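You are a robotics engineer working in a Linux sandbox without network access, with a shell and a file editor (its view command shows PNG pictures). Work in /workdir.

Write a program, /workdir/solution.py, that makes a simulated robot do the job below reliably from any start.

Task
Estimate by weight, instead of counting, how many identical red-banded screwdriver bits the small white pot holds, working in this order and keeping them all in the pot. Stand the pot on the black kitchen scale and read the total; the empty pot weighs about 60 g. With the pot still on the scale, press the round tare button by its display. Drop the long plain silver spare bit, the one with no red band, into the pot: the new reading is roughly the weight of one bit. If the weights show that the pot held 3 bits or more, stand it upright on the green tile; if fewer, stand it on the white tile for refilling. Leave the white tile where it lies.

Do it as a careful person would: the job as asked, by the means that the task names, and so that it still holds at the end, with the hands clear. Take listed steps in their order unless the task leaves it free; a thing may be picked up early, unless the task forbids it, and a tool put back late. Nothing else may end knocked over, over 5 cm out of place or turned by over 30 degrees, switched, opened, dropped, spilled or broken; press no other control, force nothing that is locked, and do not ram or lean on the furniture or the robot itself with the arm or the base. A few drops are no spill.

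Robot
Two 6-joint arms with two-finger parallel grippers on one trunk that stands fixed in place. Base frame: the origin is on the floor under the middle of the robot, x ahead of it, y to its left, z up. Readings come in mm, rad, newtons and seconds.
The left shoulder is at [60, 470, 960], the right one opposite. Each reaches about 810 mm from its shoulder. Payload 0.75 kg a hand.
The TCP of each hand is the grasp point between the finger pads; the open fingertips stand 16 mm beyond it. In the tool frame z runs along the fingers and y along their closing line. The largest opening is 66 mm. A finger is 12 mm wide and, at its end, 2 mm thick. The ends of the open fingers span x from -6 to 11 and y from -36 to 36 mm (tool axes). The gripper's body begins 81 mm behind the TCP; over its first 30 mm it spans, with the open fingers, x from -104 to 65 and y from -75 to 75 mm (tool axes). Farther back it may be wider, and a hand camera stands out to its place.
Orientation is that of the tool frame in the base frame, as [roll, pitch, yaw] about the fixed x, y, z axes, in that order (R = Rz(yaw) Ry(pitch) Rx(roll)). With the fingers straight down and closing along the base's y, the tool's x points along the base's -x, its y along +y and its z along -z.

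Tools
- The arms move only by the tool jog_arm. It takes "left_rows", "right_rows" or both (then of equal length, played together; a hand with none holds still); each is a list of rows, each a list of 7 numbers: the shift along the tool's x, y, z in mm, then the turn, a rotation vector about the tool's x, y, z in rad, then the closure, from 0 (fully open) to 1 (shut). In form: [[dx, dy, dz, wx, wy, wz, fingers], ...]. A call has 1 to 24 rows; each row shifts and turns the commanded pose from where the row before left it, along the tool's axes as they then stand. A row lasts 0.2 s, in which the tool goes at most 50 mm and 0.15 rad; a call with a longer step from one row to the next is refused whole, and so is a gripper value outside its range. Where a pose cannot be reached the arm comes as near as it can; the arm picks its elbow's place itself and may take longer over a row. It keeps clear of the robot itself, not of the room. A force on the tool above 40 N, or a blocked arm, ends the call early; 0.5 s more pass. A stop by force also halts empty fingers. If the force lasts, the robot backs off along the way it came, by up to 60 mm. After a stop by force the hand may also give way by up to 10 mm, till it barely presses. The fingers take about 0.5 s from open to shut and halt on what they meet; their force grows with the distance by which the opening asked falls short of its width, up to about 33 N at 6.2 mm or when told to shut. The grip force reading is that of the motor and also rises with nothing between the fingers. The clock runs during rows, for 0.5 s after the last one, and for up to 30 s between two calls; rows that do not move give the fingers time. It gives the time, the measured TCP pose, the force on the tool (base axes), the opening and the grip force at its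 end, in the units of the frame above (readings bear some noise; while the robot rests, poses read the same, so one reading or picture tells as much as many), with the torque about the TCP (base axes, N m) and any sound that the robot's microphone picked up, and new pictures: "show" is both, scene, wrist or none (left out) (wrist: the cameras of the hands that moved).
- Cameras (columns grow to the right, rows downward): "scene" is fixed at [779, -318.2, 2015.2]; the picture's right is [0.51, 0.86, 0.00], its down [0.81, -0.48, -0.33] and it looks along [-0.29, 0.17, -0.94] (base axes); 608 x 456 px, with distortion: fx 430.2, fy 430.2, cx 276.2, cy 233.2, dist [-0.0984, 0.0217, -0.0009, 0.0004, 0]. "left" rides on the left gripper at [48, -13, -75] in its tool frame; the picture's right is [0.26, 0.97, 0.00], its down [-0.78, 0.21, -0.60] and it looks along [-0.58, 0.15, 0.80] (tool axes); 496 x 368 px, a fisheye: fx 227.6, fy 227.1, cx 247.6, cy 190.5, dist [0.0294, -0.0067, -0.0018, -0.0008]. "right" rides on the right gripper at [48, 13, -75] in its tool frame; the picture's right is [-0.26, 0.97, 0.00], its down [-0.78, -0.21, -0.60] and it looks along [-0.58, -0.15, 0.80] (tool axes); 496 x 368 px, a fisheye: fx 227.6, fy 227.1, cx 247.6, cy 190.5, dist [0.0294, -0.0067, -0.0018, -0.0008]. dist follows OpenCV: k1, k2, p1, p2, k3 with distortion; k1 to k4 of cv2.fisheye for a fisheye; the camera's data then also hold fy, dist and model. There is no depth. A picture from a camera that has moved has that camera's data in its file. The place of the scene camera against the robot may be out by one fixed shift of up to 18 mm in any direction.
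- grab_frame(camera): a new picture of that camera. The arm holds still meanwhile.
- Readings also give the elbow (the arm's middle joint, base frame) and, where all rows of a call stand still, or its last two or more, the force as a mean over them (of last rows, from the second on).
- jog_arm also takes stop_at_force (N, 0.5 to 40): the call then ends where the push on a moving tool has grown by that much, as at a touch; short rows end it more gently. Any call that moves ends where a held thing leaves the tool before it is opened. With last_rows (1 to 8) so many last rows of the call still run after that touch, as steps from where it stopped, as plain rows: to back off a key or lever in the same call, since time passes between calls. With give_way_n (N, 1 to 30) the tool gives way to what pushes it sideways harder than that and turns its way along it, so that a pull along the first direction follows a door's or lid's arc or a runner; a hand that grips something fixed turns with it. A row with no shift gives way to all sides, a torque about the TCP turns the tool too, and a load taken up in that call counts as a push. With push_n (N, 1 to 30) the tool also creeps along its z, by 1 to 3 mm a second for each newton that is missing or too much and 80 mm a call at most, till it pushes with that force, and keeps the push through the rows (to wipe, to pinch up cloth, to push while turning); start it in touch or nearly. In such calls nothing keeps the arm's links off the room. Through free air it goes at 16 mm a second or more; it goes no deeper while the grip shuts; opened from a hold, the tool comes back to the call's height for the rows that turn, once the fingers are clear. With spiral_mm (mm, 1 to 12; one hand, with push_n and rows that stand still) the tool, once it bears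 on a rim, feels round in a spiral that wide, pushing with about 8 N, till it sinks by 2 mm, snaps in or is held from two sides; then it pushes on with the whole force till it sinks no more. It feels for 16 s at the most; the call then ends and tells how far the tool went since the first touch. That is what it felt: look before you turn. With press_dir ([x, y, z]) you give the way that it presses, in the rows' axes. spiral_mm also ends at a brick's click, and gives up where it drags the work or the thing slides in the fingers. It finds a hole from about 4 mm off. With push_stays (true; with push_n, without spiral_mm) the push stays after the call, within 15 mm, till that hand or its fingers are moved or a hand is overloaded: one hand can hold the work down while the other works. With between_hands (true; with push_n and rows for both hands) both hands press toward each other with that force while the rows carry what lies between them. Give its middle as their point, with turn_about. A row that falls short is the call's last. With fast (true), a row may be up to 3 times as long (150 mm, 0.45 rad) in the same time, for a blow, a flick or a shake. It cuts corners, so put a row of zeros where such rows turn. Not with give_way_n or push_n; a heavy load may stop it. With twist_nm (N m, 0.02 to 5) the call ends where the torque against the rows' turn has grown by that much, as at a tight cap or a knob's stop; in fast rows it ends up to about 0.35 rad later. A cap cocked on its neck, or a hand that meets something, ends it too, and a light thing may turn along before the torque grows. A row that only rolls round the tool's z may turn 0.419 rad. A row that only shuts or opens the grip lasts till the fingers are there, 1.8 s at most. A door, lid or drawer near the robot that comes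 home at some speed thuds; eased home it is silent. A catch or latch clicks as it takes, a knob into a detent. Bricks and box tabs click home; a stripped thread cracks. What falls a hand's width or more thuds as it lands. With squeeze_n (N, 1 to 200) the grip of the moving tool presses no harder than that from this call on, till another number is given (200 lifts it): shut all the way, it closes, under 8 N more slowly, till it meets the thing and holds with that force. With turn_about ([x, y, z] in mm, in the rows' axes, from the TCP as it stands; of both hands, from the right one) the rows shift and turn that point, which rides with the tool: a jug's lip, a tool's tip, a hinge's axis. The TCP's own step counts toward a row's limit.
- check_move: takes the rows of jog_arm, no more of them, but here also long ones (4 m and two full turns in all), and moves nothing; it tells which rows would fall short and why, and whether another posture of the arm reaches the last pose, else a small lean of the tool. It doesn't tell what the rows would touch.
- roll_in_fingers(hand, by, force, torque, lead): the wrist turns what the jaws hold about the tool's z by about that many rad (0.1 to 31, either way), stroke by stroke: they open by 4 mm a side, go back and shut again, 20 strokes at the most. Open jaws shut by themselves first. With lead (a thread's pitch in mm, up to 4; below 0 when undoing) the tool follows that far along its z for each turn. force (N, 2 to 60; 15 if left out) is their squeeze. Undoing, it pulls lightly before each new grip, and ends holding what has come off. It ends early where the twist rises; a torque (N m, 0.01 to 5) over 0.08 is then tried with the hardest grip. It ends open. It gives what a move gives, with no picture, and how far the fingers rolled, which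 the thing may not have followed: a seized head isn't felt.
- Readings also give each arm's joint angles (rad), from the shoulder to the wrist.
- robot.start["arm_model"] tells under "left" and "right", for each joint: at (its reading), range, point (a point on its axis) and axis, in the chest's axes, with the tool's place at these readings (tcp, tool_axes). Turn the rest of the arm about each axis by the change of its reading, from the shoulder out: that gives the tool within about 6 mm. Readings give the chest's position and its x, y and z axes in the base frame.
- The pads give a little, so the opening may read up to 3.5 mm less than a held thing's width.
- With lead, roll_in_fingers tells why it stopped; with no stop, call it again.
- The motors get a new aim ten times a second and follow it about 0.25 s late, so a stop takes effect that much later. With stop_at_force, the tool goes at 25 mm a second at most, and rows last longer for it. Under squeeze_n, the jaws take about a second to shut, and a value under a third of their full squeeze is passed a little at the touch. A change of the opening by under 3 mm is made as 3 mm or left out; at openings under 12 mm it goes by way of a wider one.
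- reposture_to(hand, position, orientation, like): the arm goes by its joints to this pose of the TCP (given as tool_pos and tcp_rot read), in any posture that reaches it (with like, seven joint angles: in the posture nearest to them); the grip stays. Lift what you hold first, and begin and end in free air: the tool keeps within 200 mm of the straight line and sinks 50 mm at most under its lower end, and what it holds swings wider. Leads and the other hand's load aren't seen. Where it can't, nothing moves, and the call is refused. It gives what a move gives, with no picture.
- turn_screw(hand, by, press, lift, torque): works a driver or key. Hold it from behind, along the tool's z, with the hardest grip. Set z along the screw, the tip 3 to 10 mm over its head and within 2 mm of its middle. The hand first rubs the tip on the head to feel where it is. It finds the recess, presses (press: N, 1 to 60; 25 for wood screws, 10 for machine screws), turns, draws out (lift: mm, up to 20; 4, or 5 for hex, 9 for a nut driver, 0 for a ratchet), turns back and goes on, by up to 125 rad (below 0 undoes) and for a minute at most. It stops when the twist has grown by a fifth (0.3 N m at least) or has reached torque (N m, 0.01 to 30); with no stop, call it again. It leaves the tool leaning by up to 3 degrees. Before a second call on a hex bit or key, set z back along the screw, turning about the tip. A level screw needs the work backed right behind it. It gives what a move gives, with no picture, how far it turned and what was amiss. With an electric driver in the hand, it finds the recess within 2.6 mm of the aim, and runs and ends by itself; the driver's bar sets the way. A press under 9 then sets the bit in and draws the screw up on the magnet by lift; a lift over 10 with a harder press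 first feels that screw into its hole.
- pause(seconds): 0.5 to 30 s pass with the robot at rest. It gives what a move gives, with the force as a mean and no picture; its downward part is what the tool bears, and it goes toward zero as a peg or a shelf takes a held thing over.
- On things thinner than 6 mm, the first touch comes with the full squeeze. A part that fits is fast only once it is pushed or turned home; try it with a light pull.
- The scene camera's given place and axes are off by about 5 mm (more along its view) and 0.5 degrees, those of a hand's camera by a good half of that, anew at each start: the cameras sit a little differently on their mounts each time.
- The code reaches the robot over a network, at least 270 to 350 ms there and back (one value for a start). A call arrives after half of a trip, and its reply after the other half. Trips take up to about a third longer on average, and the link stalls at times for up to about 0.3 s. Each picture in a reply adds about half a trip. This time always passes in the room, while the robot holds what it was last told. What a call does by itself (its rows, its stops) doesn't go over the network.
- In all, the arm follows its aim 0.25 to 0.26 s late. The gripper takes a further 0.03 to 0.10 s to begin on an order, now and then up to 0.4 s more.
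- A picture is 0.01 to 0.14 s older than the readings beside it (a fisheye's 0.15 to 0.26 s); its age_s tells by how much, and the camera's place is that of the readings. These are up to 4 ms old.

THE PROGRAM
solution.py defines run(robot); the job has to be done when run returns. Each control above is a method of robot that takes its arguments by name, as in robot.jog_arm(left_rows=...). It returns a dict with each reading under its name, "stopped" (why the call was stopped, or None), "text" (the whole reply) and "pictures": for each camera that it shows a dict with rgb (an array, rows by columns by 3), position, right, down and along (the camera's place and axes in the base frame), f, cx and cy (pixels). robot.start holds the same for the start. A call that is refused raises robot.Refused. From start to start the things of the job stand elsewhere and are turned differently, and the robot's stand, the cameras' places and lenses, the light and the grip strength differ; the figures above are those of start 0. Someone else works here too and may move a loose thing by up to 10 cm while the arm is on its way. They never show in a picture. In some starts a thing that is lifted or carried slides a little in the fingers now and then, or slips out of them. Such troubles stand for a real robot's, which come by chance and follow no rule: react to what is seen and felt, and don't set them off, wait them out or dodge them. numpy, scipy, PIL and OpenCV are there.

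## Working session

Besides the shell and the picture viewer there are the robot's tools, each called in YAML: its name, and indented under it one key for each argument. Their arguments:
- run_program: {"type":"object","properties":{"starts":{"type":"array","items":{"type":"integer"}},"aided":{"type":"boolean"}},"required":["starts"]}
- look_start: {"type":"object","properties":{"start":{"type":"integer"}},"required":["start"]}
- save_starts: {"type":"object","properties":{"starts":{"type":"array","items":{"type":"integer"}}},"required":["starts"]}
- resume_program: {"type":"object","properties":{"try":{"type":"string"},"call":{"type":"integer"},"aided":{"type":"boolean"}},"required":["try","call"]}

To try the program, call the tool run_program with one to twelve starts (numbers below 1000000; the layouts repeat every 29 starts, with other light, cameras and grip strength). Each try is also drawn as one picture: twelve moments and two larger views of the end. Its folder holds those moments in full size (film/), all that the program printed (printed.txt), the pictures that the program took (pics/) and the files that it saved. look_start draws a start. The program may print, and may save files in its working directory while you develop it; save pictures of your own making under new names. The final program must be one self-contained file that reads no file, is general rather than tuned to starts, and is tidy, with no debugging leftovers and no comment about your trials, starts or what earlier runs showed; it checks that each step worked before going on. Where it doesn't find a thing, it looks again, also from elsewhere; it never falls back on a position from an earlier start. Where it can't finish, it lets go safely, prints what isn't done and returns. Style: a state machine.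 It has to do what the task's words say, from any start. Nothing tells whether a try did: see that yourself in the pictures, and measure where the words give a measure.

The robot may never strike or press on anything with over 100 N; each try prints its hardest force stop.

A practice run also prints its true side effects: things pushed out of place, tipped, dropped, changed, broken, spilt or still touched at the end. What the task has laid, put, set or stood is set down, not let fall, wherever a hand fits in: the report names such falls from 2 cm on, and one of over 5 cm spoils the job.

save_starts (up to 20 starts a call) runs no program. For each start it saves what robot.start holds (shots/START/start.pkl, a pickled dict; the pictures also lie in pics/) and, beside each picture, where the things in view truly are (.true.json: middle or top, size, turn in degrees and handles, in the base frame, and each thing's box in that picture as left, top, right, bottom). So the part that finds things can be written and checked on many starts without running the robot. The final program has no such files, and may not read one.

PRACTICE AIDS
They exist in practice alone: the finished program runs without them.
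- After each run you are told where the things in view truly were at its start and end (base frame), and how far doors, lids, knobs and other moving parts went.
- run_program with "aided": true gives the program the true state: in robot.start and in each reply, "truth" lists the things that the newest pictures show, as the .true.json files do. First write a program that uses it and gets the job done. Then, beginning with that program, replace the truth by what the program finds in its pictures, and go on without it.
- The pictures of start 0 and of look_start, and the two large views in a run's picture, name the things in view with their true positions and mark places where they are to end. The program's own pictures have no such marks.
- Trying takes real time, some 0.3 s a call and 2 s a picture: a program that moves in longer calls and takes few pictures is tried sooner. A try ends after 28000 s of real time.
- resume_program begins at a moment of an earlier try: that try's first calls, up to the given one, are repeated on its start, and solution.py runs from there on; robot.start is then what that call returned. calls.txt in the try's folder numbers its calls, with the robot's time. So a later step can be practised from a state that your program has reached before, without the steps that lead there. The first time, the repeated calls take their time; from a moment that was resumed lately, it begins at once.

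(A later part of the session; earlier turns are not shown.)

```bash
cd /workdir && ls -la && wc -l src/*.py && cat build.sh devbuild.sh && cat src/a_head.py src/b_view.py
```

```text
total 40180
drwxr-xr-x  9 agent agent     4096 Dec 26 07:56 .
drwxr-xr-x 22 root  root      4096 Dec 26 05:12 ..
drwxr-xr-x  2 agent agent     4096 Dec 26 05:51 __pycache__
-rw-r--r--  1 agent agent      501 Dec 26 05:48 an1.py
-rw-r--r--  1 agent agent     1244 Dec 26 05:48 an2.py
-rw-r--r--  1 agent agent     2123 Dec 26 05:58 an3.py
-rw-r--r--  1 agent agent     2024 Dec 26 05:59 an4.py
-rw-r--r--  1 agent agent      801 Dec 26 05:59 an5.py
-rw-r--r--  1 agent agent     1566 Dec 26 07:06 an6.py
-rw-r--r--  1 agent agent     2127 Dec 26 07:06 an7.py
-rw-r--r--  1 agent agent     1245 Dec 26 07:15 an8.py
-rwxr-xr-x  1 agent agent      126 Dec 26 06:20 build.sh
-rw-r--r--  1 agent agent 40199465 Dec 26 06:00 cal.pkl
-rw-r--r--  1 agent agent     4633 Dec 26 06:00 cal.py
-rw-r--r--  1 agent agent     1502 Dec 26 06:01 cal2.py
drwxr-xr-x  2 agent agent     4096 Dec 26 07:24 dev
-rwxr-xr-x  1 agent agent      154 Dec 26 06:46 devbuild.sh
-rw-r--r--  1 agent agent      183 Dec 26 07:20 ed.py
-rw-r--r--  1 agent agent     2043 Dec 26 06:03 fing.py
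-rw-r--r--  1 agent agent     2419 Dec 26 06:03 fing2.py
-rw-r--r--  1 agent agent     1293 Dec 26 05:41 geo.py
-rw-r--r--  1 agent agent    96521 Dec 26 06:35 glyph.pkl
-rw-r--r--  1 agent agent   583038 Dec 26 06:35 gs.pkl
-rw-r--r--  1 agent agent     1248 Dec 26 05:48 kin.py
-rw-r--r--  1 agent agent      654 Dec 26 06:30 lib.py
-rw-r--r--  1 agent agent      657 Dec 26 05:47 mont.py
-rw-r--r--  1 agent agent      630 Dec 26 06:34 ocr1.py
-rw-r--r--  1 agent agent     2654 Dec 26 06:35 ocr2.py
-rw-r--r--  1 agent agent     1384 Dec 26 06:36 ocr3.py
drwxr-xr-x  2 agent agent     4096 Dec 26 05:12 pics
drwxr-xr-x 23 agent agent     4096 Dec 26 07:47 runs
drwxr-xr-x 42 agent agent     4096 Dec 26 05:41 shots
-rw-r--r--  1 agent agent      898 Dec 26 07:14 show.py
-rw-r--r--  1 agent agent    76535 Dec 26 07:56 solution.py
drwxr-xr-x  2 agent agent     4096 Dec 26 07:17 src
drwxr-xr-x  3 agent agent     4096 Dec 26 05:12 start0
-rw-r--r--  1 agent agent      934 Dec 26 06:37 t_bit.py
-rw-r--r--  1 agent agent      895 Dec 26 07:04 t_bit2.py
-rw-r--r--  1 agent agent     1798 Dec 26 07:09 t_bit3.py
-rw-r--r--  1 agent agent     1141 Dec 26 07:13 t_edge.py
-rw-r--r--  1 agent agent      706 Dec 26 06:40 t_green.py
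-rw-r--r--  1 agent agent     1335 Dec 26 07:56 t_grip.py
-rw-r--r--  1 agent agent     1659 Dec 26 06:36 t_ocr.py
-rw-r--r--  1 agent agent      843 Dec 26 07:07 t_pot.py
-rw-r--r--  1 agent agent      417 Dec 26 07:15 t_scale.py
-rw-r--r--  1 agent agent      937 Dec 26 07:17 t_scene.py
-rw-r--r--  1 agent agent      867 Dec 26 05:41 tab.py
  120 src/a_head.py
  226 src/b_view.py
  165 src/c_search.py
   75 src/d_display.py
  270 src/e_arm.py
  173 src/f_plan.py
  454 src/g_job.py
 1483 total
#!/bin/bash
# build.sh [extra file]: concatenates the parts into solution.py
cd /workdir; cat src/[a-z]_*.py $1 > solution.py
#!/bin/bash
cd /workdir; { echo; echo "import sys"; cat dev/spy.py dev/wrap.py $1; echo; } > /tmp/x.py; ./build.sh /tmp/x.py; python -c "import solution"
"""Estimate by weight how many bits the pot holds, then stand it on the matching tile.

The scene camera finds the things roughly. Before a hand acts on a thing, the thing's outline
is fitted in that hand's camera, which also corrects the hand's read orientation. The job itself
is the state machine in class Job. Lengths are in mm and angles in rad, in the base frame.
"""
from collections import Counter
from dataclasses import dataclass
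from enum import Enum
from functools import lru_cache
from itertools import product

import cv2
import numpy as np
from scipy.optimize import least_squares
from scipy.spatial.transform import Rotation

UP = np.array([0.0, 0.0, 1.0])
DEG = np.pi / 180

# The task.
EMPTY_POT_GRAMS = 60.0
ENOUGH_BITS = 3

# The things. A thing's own frame has its origin in the middle of its foot.
BENCH_Z, BENCH_EDGE = 860.0, 500.0
BENCH_X = (470.0, 830.0)            # the part of the room that is searched
BENCH_Y = (-760.0, 620.0)
POT_HEIGHT, POT_RIM, POT_FOOT, POT_WALL = 50.0, 39.5, 35.0, 2.0
POT_SLOPE = (POT_RIM - POT_FOOT) / POT_HEIGHT
SCALE_SIZE, SCALE_HEIGHT, SCALE_CORNER = (170.0, 220.0), 18.0, 22.0
PAN_SIZE, PAN_MIDDLE = (146.0, 140.0), np.array([0.0, -18.0, SCALE_HEIGHT])
LOGO_MIDDLE = np.array([0.0, -92.0, SCALE_HEIGHT])
DISPLAY_SIZE, DISPLAY_MIDDLE = (61.0, 25.0), np.array([0.0, 86.3, 19.5])
BUTTON_TOP = np.array([-55.0, 86.0, 21.0])
TILE_SIZE, TILE_HEIGHT = (150.0, 74.0), 8.0
BIT_SIZE, BIT_HEIGHT = (50.0, 7.0), 6.4
TILES = ("green tile", "white tile")
TOPS = {"scale": SCALE_HEIGHT, "green tile": TILE_HEIGHT, "white tile": TILE_HEIGHT}
FOOTPRINTS = {"scale": (SCALE_SIZE, SCALE_CORNER), "pot": ((2 * POT_RIM,) * 2, POT_RIM), "bit": (BIT_SIZE, 0.0),
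              "green tile": (TILE_SIZE, 0.0), "white tile": (TILE_SIZE, 0.0)}

# The gripper, in the tool frame; a finger's y counts from its gripping face.
FULL_OPENING = 66.0
FINGERTIP = np.array([3.8, 0.0, 16.0])
FINGER_EDGE = np.array([[16.0, 21.8, -25.0], [8.7, 0.3, 16.7], [-1.0, -0.1, 15.5], [-22.9, 6.0, -45.0]])
FINGER_SOLIDS = (
    np.array([[8.7, 0, 16.7], [-1, 0, 15.5], [19, 28, -37], [19, 5, -37], [-30, 8, -62], [-30, 32, -62]]),
    np.array([[x, y, z] for x, z in ((19, -37), (25, -42), (28, -48), (27, -56), (10, -75), (-20, -60))
              for y in (3, 26)]),
)

# Moving.
GENTLE, FAST = 18.0, 38.0           # mm a row
CLEAR_HEIGHT = BENCH_Z + 130.0      # an empty hand travels at least this high
TILTS = np.arange(10, 56, 3) * DEG  # of the fingers from straight down
CARRY_HEIGHT = BENCH_Z + SCALE_HEIGHT + 16.0    # of the carried pot's foot
POT_GRIP_DEPTH, POT_OPENING, BIT_OPENING = 19.0, 42.0, 22.0


def turn(vector):
    """The rotation matrix (or matrices) of a rotation vector (or vectors)."""
    return Rotation.from_rotvec(vector).as_matrix()


def turn_vector(matrix):
    return Rotation.from_matrix(matrix).as_rotvec()


def heading(angle):
    return np.array([np.cos(angle), np.sin(angle), 0.0])


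def level_distance(a, b):
    return float(np.hypot(*(np.asarray(a) - b)[:2]))


def ramp(value, low, high):
    return np.clip((value - low) / (high - low), 0.0, 1.0)


class Setback(Exception):
    """A step did not work out."""


@dataclass
class Pose:
    place: np.ndarray
    axes: np.ndarray                # as columns

    def to_base(self, points):
        return np.asarray(points) @ self.axes.T + self.place

    def to_own(self, points):
        return (np.asarray(points) - self.place) @ self.axes

    def shifted(self, shift):
        return Pose(self.place + shift, self.axes)

    def back(self, distance):
        return self.shifted(-distance * self.axes[:, 2])


@dataclass
class Thing:
    kind: str                       # "pot", "scale", "green tile", "white tile" or "bit"
    place: np.ndarray
    yaw: float = 0.0

    def to_base(self, points):
        return np.asarray(points) @ turn(UP * self.yaw).T + self.place

    def to_own(self, points):
        return (np.asarray(points) - self.place) @ turn(UP * self.yaw)

    def distance(self, points):
        """How far these points lie beyond the thing's footprint; below 0 over it."""
        size, corner = FOOTPRINTS[self.kind]
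        beyond = np.abs(self.to_own(points)[..., :2]) - np.array(size) / 2 + corner
        return np.linalg.norm(np.maximum(beyond, 0), axis=-1) + np.minimum(beyond.max(-1), 0) - corner


# ---------------------------------------------------------------------------------------------
# Pictures

class View:
    """A picture with its camera's pose, and the two features that tell things from the bench:
    how light a pixel is, and how pale (free of the bench's orange)."""

    def __init__(self, picture):
        self.lens = picture
        self.eye = np.array(picture["position"], float)
        self.axes = Rotation.from_matrix([picture[k] for k in ("right", "down", "along")]).as_matrix()
        self.pivot = self.eye
        self.from_hand = picture["model"] == "fisheye"
        self.rgb = np.asarray(picture["rgb"], np.float32)
        soft = cv2.GaussianBlur(self.rgb, (0, 0), 0.7)
        self.light = np.log(soft.mean(2) + 25)
        self.pale = np.log((soft[..., 2] + 20) / (soft[..., 0] + 20))
        self.hidden = np.ones(self.light.shape, np.float32)
        self.hidden[2:-2, 2:-2] = 0
        if self.from_hand:
            rows, columns = np.indices(self.light.shape)
            height, width = self.light.shape
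            self.hidden[np.hypot(columns - width / 2, rows - height / 2) > 0.485 * width] = 1

    def carry(self, old, new):
        """Move the camera along with a frame that goes from one pose to another."""
        self.eye, self.axes = new.to_base(old.to_own(self.eye)), self.axes @ old.axes @ new.axes.T

    def project(self, points):
        x, y, z = np.moveaxis((points - self.eye) @ self.axes.T, -1, 0)
        k = self.lens["dist"]
        if self.from_hand:
            radius = np.hypot(x, y) + 1e-9
            angle = np.minimum(np.arctan2(radius, z), 1.6)
            a2 = angle * angle
            gain = angle * (1 + a2 * (k[0] + a2 * (k[1] + a2 * (k[2] + a2 * k[3])))) / radius
            u, v = gain * x, gain * y
        else:
            x, y = x / z, y / z
            r2 = np.minimum(x * x + y * y, 2.0)
            gain = 1 + r2 * (k[0] + r2 * (k[1] + r2 * k[4]))
            u = gain * x + 2 * k[2] * x * y + k[3] * (r2 + 2 * x * x)
            v = gain * y + 2 * k[3] * x * y + k[2] * (r2 + 2 * y * y)
        return np.stack([self.lens["f"] * u + self.lens["cx"], self.lens["fy"] * v + self.lens["cy"]], -1)

    @staticmethod
    def sample(image, pixels):
        """The image's values at a grid of pixels."""
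        return cv2.remap(image, pixels.astype(np.float32), None, cv2.INTER_LINEAR,
                         borderMode=cv2.BORDER_REPLICATE)

    def hide(self, solid, margin=4):
        """Leave out of all fits what lies behind this convex solid."""
        share = np.linspace(0, 1, 5)[:, None, None, None]
        points = (solid[:, None] * share + solid[None] * (1 - share)).reshape(-1, 3)
        hull = cv2.convexHull(np.round(self.project(points)).astype(np.int32))
        cv2.fillConvexPoly(self.hidden, hull, 1.0)
        cv2.polylines(self.hidden, [hull], True, 1.0, 2 * margin)

    def normals(self, points, tangents):
        """Where outline points appear, and the outline's outward normals there."""
        pixels = self.project(points)
        along = self.project(points + 0.3 * tangents) - pixels
        along /= np.linalg.norm(along, axis=1)[:, None] + 1e-9
        return pixels, np.stack([-along[:, 1], along[:, 0]], 1)

    def contrast(self, pixels, normals, gains, gap):
        """How much each pixel looks like an outline of the kind that its gains describe
        (1 is a clear edge), and whether it is in sight."""
        inner, outer = pixels - gap * normals, pixels + gap * normals
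        light_in, light_out = self.sample(self.light, inner), self.sample(self.light, outer)
        paler = self.sample(self.pale, inner) - self.sample(self.pale, outer)
        line = self.sample(self.light, pixels) - np.maximum(light_in, light_out)
        strength = (np.maximum(gains[..., 0] * paler, 0) + np.maximum(gains[..., 1] * (light_in - light_out), 0)
                    + np.maximum(gains[..., 2] * line, 0))
        seen = self.sample(self.hidden, inner) + self.sample(self.hidden, outer) < 0.1
        return strength * seen, seen

    def edges(self, pixels, normals, gains, reach):
        """The best edge along each normal: its offset in pixels, its strength, and if in sight."""
        steps = np.arange(-reach - 0.5, reach + 0.6, 0.5)
        grid = pixels[:, None] + normals[:, None] * steps[:, None]
        strength, seen = self.contrast(grid, normals[:, None], gains[:, None], 1.5)
        best = (strength * np.exp(-0.5 * (steps / reach) ** 2))[:, 1:-1].argmax(1) + 1
        before, peak, after = (strength[np.arange(len(best)), best + i] for i in (-1, 0, 1))
        shift = np.clip(0.5 * (before - after) / np.minimum(before - 2 * peak + after, -1e-6), -1, 1)
        return steps[best] + 0.5 * shift, peak, seen[:, len(steps) // 2]


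# ---------------------------------------------------------------------------------------------
# Outlines: points, tangents (anticlockwise as the camera sees them) and gains for
# [paler inside, lighter inside, a thin light line], all in the thing's own frame.

def rectangle(size, middle, step, corner=0.0):
    """Points round a level rectangle, and its outward normals there."""
    points, normals = [], []
    for side in range(4):
        out, along = heading(side * np.pi / 2), heading((side + 1) * np.pi / 2)
        depth, half = size[side % 2] / 2, size[1 - side % 2] / 2 - max(corner, 1.5)
        for s in np.linspace(-half, half, max(3, int(2 * half / step))):
            points.append(out * depth + along * s)
            normals.append(out)
        for angle in np.linspace(0, np.pi / 2, 6)[1:-1] if corner else ():
            normals.append(heading(side * np.pi / 2 + angle))
            points.append(out * (depth - corner) + along * half + normals[-1] * corner)
    return np.array(points) + middle, np.array(normals)


def outline_part(points, tangents, gains):
    return points, tangents, np.broadcast_to(gains, (len(points), 3))


def pot_outline(eye):
    angles = np.linspace(0, 2 * np.pi, 56, endpoint=False)
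    out = np.stack([np.cos(angles), np.sin(angles), 0 * angles], 1)
    along = np.cross(UP, out)
    rim, foot = out * POT_RIM + UP * POT_HEIGHT, out * POT_FOOT
    facing = ((out - POT_SLOPE * UP) * (eye - rim)).sum(1) / np.linalg.norm(eye - rim, axis=1)
    far, near, gains = facing < 0, facing > 0.12, [5.0, 2.0, 0.0]
    parts = [outline_part(rim[far], along[far], gains),
             outline_part(foot[~far], along[~far], gains),
             outline_part((rim - out * POT_WALL / 2)[near], along[near], [0.0, 0.0, 8.0])]
    cosine = (POT_FOOT + POT_SLOPE * eye[2]) / max(np.hypot(*eye[:2]), 1e-6)
    for side in (1, -1) if abs(cosine) < 0.9 else ():
        flank = heading(np.arctan2(eye[1], eye[0]) + side * np.arccos(cosine))
        rise = flank * POT_SLOPE + UP
        heights = np.linspace(4, POT_HEIGHT - 4, 9)[:, None]
        parts.append(outline_part(flank * POT_FOOT + rise * heights, np.tile(side * rise, (9, 1)), gains))
    return parts


def scale_outline(eye):
    points, out = rectangle(SCALE_SIZE, UP * SCALE_HEIGHT, 6.0, SCALE_CORNER)
    side_shows = ((eye - points) * out).sum(1) > 0.25 * (eye[2] - SCALE_HEIGHT)
    window, window_out = rectangle(DISPLAY_SIZE, DISPLAY_MIDDLE, 3.5)
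    return [outline_part(points, np.cross(UP, out), np.where(side_shows[:, None], [4.0, 0, 0], [2.0, -2.0, 0])),
            outline_part(window, np.cross(UP, window_out), [0.0, 2.5, 0.0])]


def tile_outline(eye):
    points, out = rectangle(TILE_SIZE, UP * TILE_HEIGHT, 5.0)
    side_shows = ((eye - points) * out).sum(1) > 0.25 * eye[2]
    return [outline_part(points, np.cross(UP, out), np.where(side_shows[:, None], [0, 4.0, 0], [3.0, 2.0, 0]))]


def finger_outline(opening):
    points, tangents = [], []
    for side in (1, -1):
        corners = finger_points(FINGER_EDGE, opening, side)
        for a, b, shares in zip(corners, corners[1:], ((0.1, 0.93, 14), (0.2, 0.8, 5), (0.05, 0.75, 16))):
            points += [a + share * (b - a) for share in np.linspace(*shares)]
            tangents += [side * (b - a) / np.linalg.norm(b - a)] * shares[2]
    return np.array(points), np.array(tangents)


OUTLINES = {"pot": pot_outline, "scale": scale_outline, "green tile": tile_outline, "white tile": tile_outline}


def outline(thing, eye):
    return [np.concatenate(column) for column in zip(*OUTLINES[thing.kind](thing.to_own(eye)))]


@dataclass
class Fit:
    thing: Thing
    camera_turn: np.ndarray         # how the camera is turned about its pivot from its given pose
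    support: float                  # the share of the outline in sight that lies on an edge
    in_sight: float                 # the share of the outline that is in sight

    def project(self, view, points):
        """Where points of the thing's own frame appear."""
        return view.project((self.thing.to_base(points) - view.pivot) @ turn(self.camera_turn) + view.pivot)


def fit_outline(view, guess, spread, tries=1500):
    """Fit a thing's outline to a picture. Spread tells how far off the guess may be: sideways,
    in height, in yaw, and in the turn of the camera."""
    spread = np.maximum(np.array(spread, float)[[0, 0, 1, 2, 3, 3, 3]], 1e-4)

    def placed(points, changes):
        changes = np.atleast_2d(changes) * spread
        world = points @ turn(UP * (guess.yaw + changes[:, 3:4])).transpose(0, 2, 1)
        world += (guess.place + changes[:, :3] - view.pivot)[:, None]
        return world @ turn(changes[:, 4:]) + view.pivot

    def moved(change):
        return Thing(guess.kind, guess.place + (change * spread)[:3], guess.yaw + (change * spread)[3])

    def traced(change):
        eye = turn((change * spread)[4:]) @ (view.eye - view.pivot) + view.pivot
        points, tangents, gains = outline(moved(change), eye)
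        world = placed(points, change)[0]
        return (points, gains, *view.normals(world, placed(points + tangents, change)[0] - world))

    def polish(change):
        for reach in (5.0, 3.0, 2.0):
            points, gains, pixels, normals = traced(change)
            offsets, strength, seen = view.edges(pixels, normals, gains, reach)
            targets = pixels + offsets[:, None] * normals
            weights = ramp(strength, 0.25, 0.8) * seen

            def misfit(trial):
                errors = ((view.project(placed(points, trial)[0]) - targets) * normals).sum(1)
                return np.r_[weights * errors / np.sqrt(1 + (3 * errors / reach) ** 2), 1.2 * trial]

            change = least_squares(misfit, change, max_nfev=8).x
        _, gains, pixels, normals = traced(change)
        offsets, strength, seen = view.edges(pixels, normals, gains, 3.0)
        on_edge = ramp(strength, 0.2, 0.5) * ramp(np.abs(offsets), 2.0, 1.0) * seen
        return Fit(moved(change), (change * spread)[4:], on_edge.sum() / max(seen.sum(), 15), seen.mean())

    random = np.random.default_rng(0)
    changes, best = random.normal(size=(tries, 7)), np.zeros(7)
    size = np.ptp(traced(best)[2], axis=0).max()
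    for gap, jitter in ((10.0, 0.35), (7.0, 0.2), (5.0, 0.1), (3.0, 0.05)):
        points, gains, _, normals = traced(best)
        strength, seen = view.contrast(view.project(placed(points[::2], changes)), normals[::2], gains[::2],
                                       np.clip(size / 12, 2.0, gap))
        score = (np.minimum(strength, 1.0) + 0.3 * ~seen).mean(1) - 0.004 * (changes ** 2).sum(1)
        leaders = changes[np.argsort(-score)[:tries // 40]]
        best = leaders[0]
        changes = np.repeat(leaders, 20, axis=0)
        changes[1:] += jitter * random.normal(size=changes[1:].shape) * random.uniform(size=(len(changes) - 1, 1))
    return max((polish(change) for change in leaders[:9:4]), key=lambda fit: fit.support * np.sqrt(fit.in_sight))
```

```bash
cd /workdir && cat src/c_search.py
```

```text
# ---------------------------------------------------------------------------------------------
# Searching a picture

class BenchMap:
    """A picture redrawn as a plan of the level at one height, with colours set against the usual ones."""

    def __init__(self, view, height, step, x_range=BENCH_X, y_range=BENCH_Y):
        x, y = np.meshgrid(np.arange(*x_range, step), np.arange(*y_range, step))
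        self.points, self.step = np.stack([x, y, np.full_like(x, height)], -1), step
        pixels = view.project(self.points)
        self.seen = view.sample(view.hidden, pixels) < 0.1
        redness = np.log(view.sample(view.rgb, pixels) + 20) @ [1.0, -1.0, 0.0]
        self.light, self.pale, self.red = (
            (feature - np.median(feature[self.seen])) * self.seen if self.seen.any() else 0 * feature
            for feature in (view.sample(view.light, pixels), view.sample(view.pale, pixels), redness))

    def mean(self, image, size, yaw=0.0, offset=(0.0, 0.0), disc=False):
        """For each place: the image's mean over a rectangle or disc laid there."""
        half = int((np.hypot(*size) / 2 + np.hypot(*offset)) / self.step) + 2
        x, y = np.meshgrid(*[np.arange(-half, half + 1) * self.step] * 2)
        u = x * np.cos(yaw) + y * np.sin(yaw) - offset[0]
        v = y * np.cos(yaw) - x * np.sin(yaw) - offset[1]
        beyond = np.hypot(u, v) - size[0] / 2 if disc else np.maximum(abs(u) - size[0] / 2, abs(v) - size[1] / 2)
        kernel = ramp(beyond, self.step / 2, -self.step / 2)
        return cv2.filter2D(image.astype(np.float32), -1, (kernel / kernel.sum()).astype(np.float32),
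                            borderType=cv2.BORDER_CONSTANT)

    def rim_mean(self, image, size, width, yaw=0.0, disc=False):
        """For each place: the image's mean over a band round a rectangle or disc laid there."""
        wider = (size[0] + 2 * width, size[1] + 2 * width)
        share = np.prod(size) / np.prod(wider)
        return (self.mean(image, wider, yaw, disc=disc) - share * self.mean(image, size, yaw, disc=disc)) / (1 - share)

    def peaks(self, score_at, yaws, count, apart):
        """The best places for a thing, as (score, point of the plan, yaw)."""
        scores = np.array([score_at(self, yaw) for yaw in yaws])
        best, found = np.where(self.seen, scores.max(0), -1.0), []
        for _ in range(count):
            row, column = np.unravel_index(best.argmax(), best.shape)
            found.append((best[row, column], self.points[row, column], yaws[scores[:, row, column].argmax()]))
            best[np.linalg.norm(self.points - self.points[row, column], axis=-1) < apart] = -1.0
        return found


def scale_score(plan, yaw):
    dark = ramp(plan.light, -0.25, -0.55)
    colourless = np.maximum(ramp(plan.pale, 0.2, 0.45), dark)
    return (plan.mean(colourless, SCALE_SIZE, yaw) - plan.rim_mean(colourless, SCALE_SIZE, 20, yaw)
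            + np.minimum(plan.mean(dark, SCALE_SIZE, yaw), 0.4) - 0.4)


def tile_score(plan, yaw):
    plain = ramp(plan.pale, 0.25, 0.45) * ramp(plan.light, -0.35, -0.1)
    return plan.mean(plain, TILE_SIZE, yaw) - plan.rim_mean(plain, TILE_SIZE, 14, yaw)


def pot_score(plan, yaw):
    plain = ramp(plan.pale, 0.12, 0.35) * ramp(plan.light, -0.6, -0.3)
    rim, floor = (2 * POT_RIM,) * 2, (POT_RIM,) * 2
    ring = plan.rim_mean(plain, floor, POT_RIM / 2, disc=True)
    bands = ramp(plan.mean(ramp(plan.red, 0.15, 0.4), floor, disc=True), 0.0, 0.06)
    return ring * (1 + 0.5 * bands) - plan.rim_mean(plain, rim, 18, disc=True)


def bit_score(plan, yaw, shine=0.5):
    """By how much a ridge of the bit's length is more silvery than all that lies round it."""
    silver = np.clip(plan.pale, -0.1, 0.55) + shine * np.clip(plan.light, -0.6, 0.4)
    length = BIT_SIZE[0]
    parts = [plan.mean(silver, (length / 4, 4), yaw, (share * length, 0)) for share in (-0.375, -0.125, 0.125, 0.375)]
    beside = np.where(plan.seen, silver, 0.5)
    # An end that points at the bench's edge may have the floor behind it.
    beyond = beside * (plan.points[..., 0] > BENCH_EDGE + 8) if abs(np.cos(yaw)) > 0.35 else beside
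    around = [plan.mean(beside, (length, 4), yaw, (0, side * 9.5)) for side in (1, -1)]
    around += [plan.mean(beyond, (12, 6), yaw, (side * (length / 2 + 8), 0)) for side in (1, -1)]
    return 0.7 * np.min(parts, 0) + 0.3 * np.mean(parts, 0) - np.max(around, 0)


@dataclass
class Look:
    """How a kind of thing is looked for."""
    score: object
    level: float                    # the height of what is seen of it, over its foot
    step: float                     # mm a cell of the plan
    yaws: np.ndarray
    count: int                      # of the candidates that are examined
    apart: float
    enough: tuple                   # the least support of a fit that is believed: [scene, hand camera]


LOOKS = {
    "scale": Look(scale_score, SCALE_HEIGHT, 4.0, np.arange(0, 180, 6) * DEG, 1, 100, (0.7, 0.7)),
    "green tile": Look(tile_score, TILE_HEIGHT, 3.0, np.arange(0, 180, 6) * DEG, 4, 80, (0.7, 0.7)),
    "white tile": Look(tile_score, TILE_HEIGHT, 3.0, np.arange(0, 180, 6) * DEG, 4, 80, (0.7, 0.7)),
    "pot": Look(pot_score, POT_HEIGHT - 5, 3.0, np.zeros(1), 8, 30, (0.5, 0.55)),
    "bit": Look(bit_score, BIT_HEIGHT - 1, 1.5, np.arange(0, 180, 7.5) * DEG, 8, 18, (0.13, 0.17)),
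}


def fit_bit(view, guess, spread):
    """Find the bit's ridge near a guess; its score is the fit's support."""
    level, reach = LOOKS["bit"].level, BIT_SIZE[0] / 2 + 15 + 2.5 * spread[0]
    plan = BenchMap(view, guess.place[2] + level, 0.75, *(guess.place[:2, None] + [-reach, reach]))
    near = np.linalg.norm(plan.points - guess.place - level * UP, axis=-1) < 2.5 * spread[0]

    def near_score(plan, yaw):
        # From close by the bit may mirror the dark hand, and is then pale without being light.
        return np.where(near, np.maximum(bit_score(plan, yaw), bit_score(plan, yaw, shine=0.0)), -1.0)

    (score, point, yaw), = plan.peaks(near_score, guess.yaw + np.arange(-12, 13, 2) * DEG, 1, 0)
    return Fit(Thing("bit", point - level * UP, yaw), np.zeros(3), score, plan.seen.mean())


def fit_thing(view, guess, spread, tries=1500):
    return fit_bit(view, guess, spread) if guess.kind == "bit" else fit_outline(view, guess, spread, tries)


def believable(view, fit):
    return fit.support > LOOKS[fit.thing.kind].enough[view.from_hand]


def greenness(view, fit):
    """0 for a white tile and 1 for a green one, judged where the glare is least."""
    along, across = np.meshgrid(np.linspace(-65, 65, 20), np.linspace(-28, 28, 10))
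    pixels = fit.project(view, np.stack([along, across, 0 * along + TILE_HEIGHT], -1))
    colours = np.log(view.sample(view.rgb, pixels) + 20)[view.sample(view.hidden, pixels) < 0.1]
    return ramp(np.percentile(colours @ [-0.5, 1.0, -0.5], 85), 0.03, 0.11) if len(colours) else 0.5


def surface_behind(eye, place, things):
    """Where the line of sight to a place of the bench meets the scale, a tile or else the bench."""
    for kind, top in TOPS.items():
        point = place + (eye - place) * top / (eye - place)[2]
        if kind in things and things[kind].distance(point) < 0:
            return point
    return place


def may_lie_there(thing, things):
    if thing.kind == "bit":
        in_pot = "pot" in things and things["pot"].distance(thing.place) < 5
        is_logo = "scale" in things and level_distance(things["scale"].to_base(LOGO_MIDDLE), thing.place) < 16
        on_rim = any(abs(things[kind].distance(thing.place)) < 6 for kind in TOPS if kind in things)
        return thing.place[0] > BENCH_EDGE - 8 and not (in_pot or is_logo or on_rim)
    return thing.kind == "pot" or all(things[kind].distance(thing.place) > 25 for kind in TOPS if kind in things)


def search(view, kind, things, doubted):
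    """Find a thing in a picture, given the other things and the finds that a closer look denied."""
    look, found = LOOKS[kind], []
    plan = BenchMap(view, BENCH_Z + look.level, look.step)
    for score, point, yaw in plan.peaks(look.score, look.yaws, look.count, look.apart):
        place = surface_behind(view.eye - look.level * UP, point - look.level * UP, things)
        for guess in [Thing(kind, place, yaw + half_turn) for half_turn in (0, np.pi)[:1 + (kind == "scale")]]:
            if score < 0.1 or not may_lie_there(guess, things):
                continue
            fit = fit_thing(view, guess, (5.0, 2.0, 4 * DEG, 0.0), tries=400)
            doubts = sum(other.kind == kind and level_distance(other.place, fit.thing.place) < 25 for other in doubted)
            rank = fit.support + 0.5 * score - 0.4 * doubts
            if kind in TILES:
                rank += 0.35 * greenness(view, fit) * (1 if kind == "green tile" else -1)
            if believable(view, fit) and fit.in_sight > 0.5 and doubts < 2 and may_lie_there(fit.thing, things):
                found.append((rank, fit.thing))
    return max(found, key=lambda option: option[0])[1] if found else None
```

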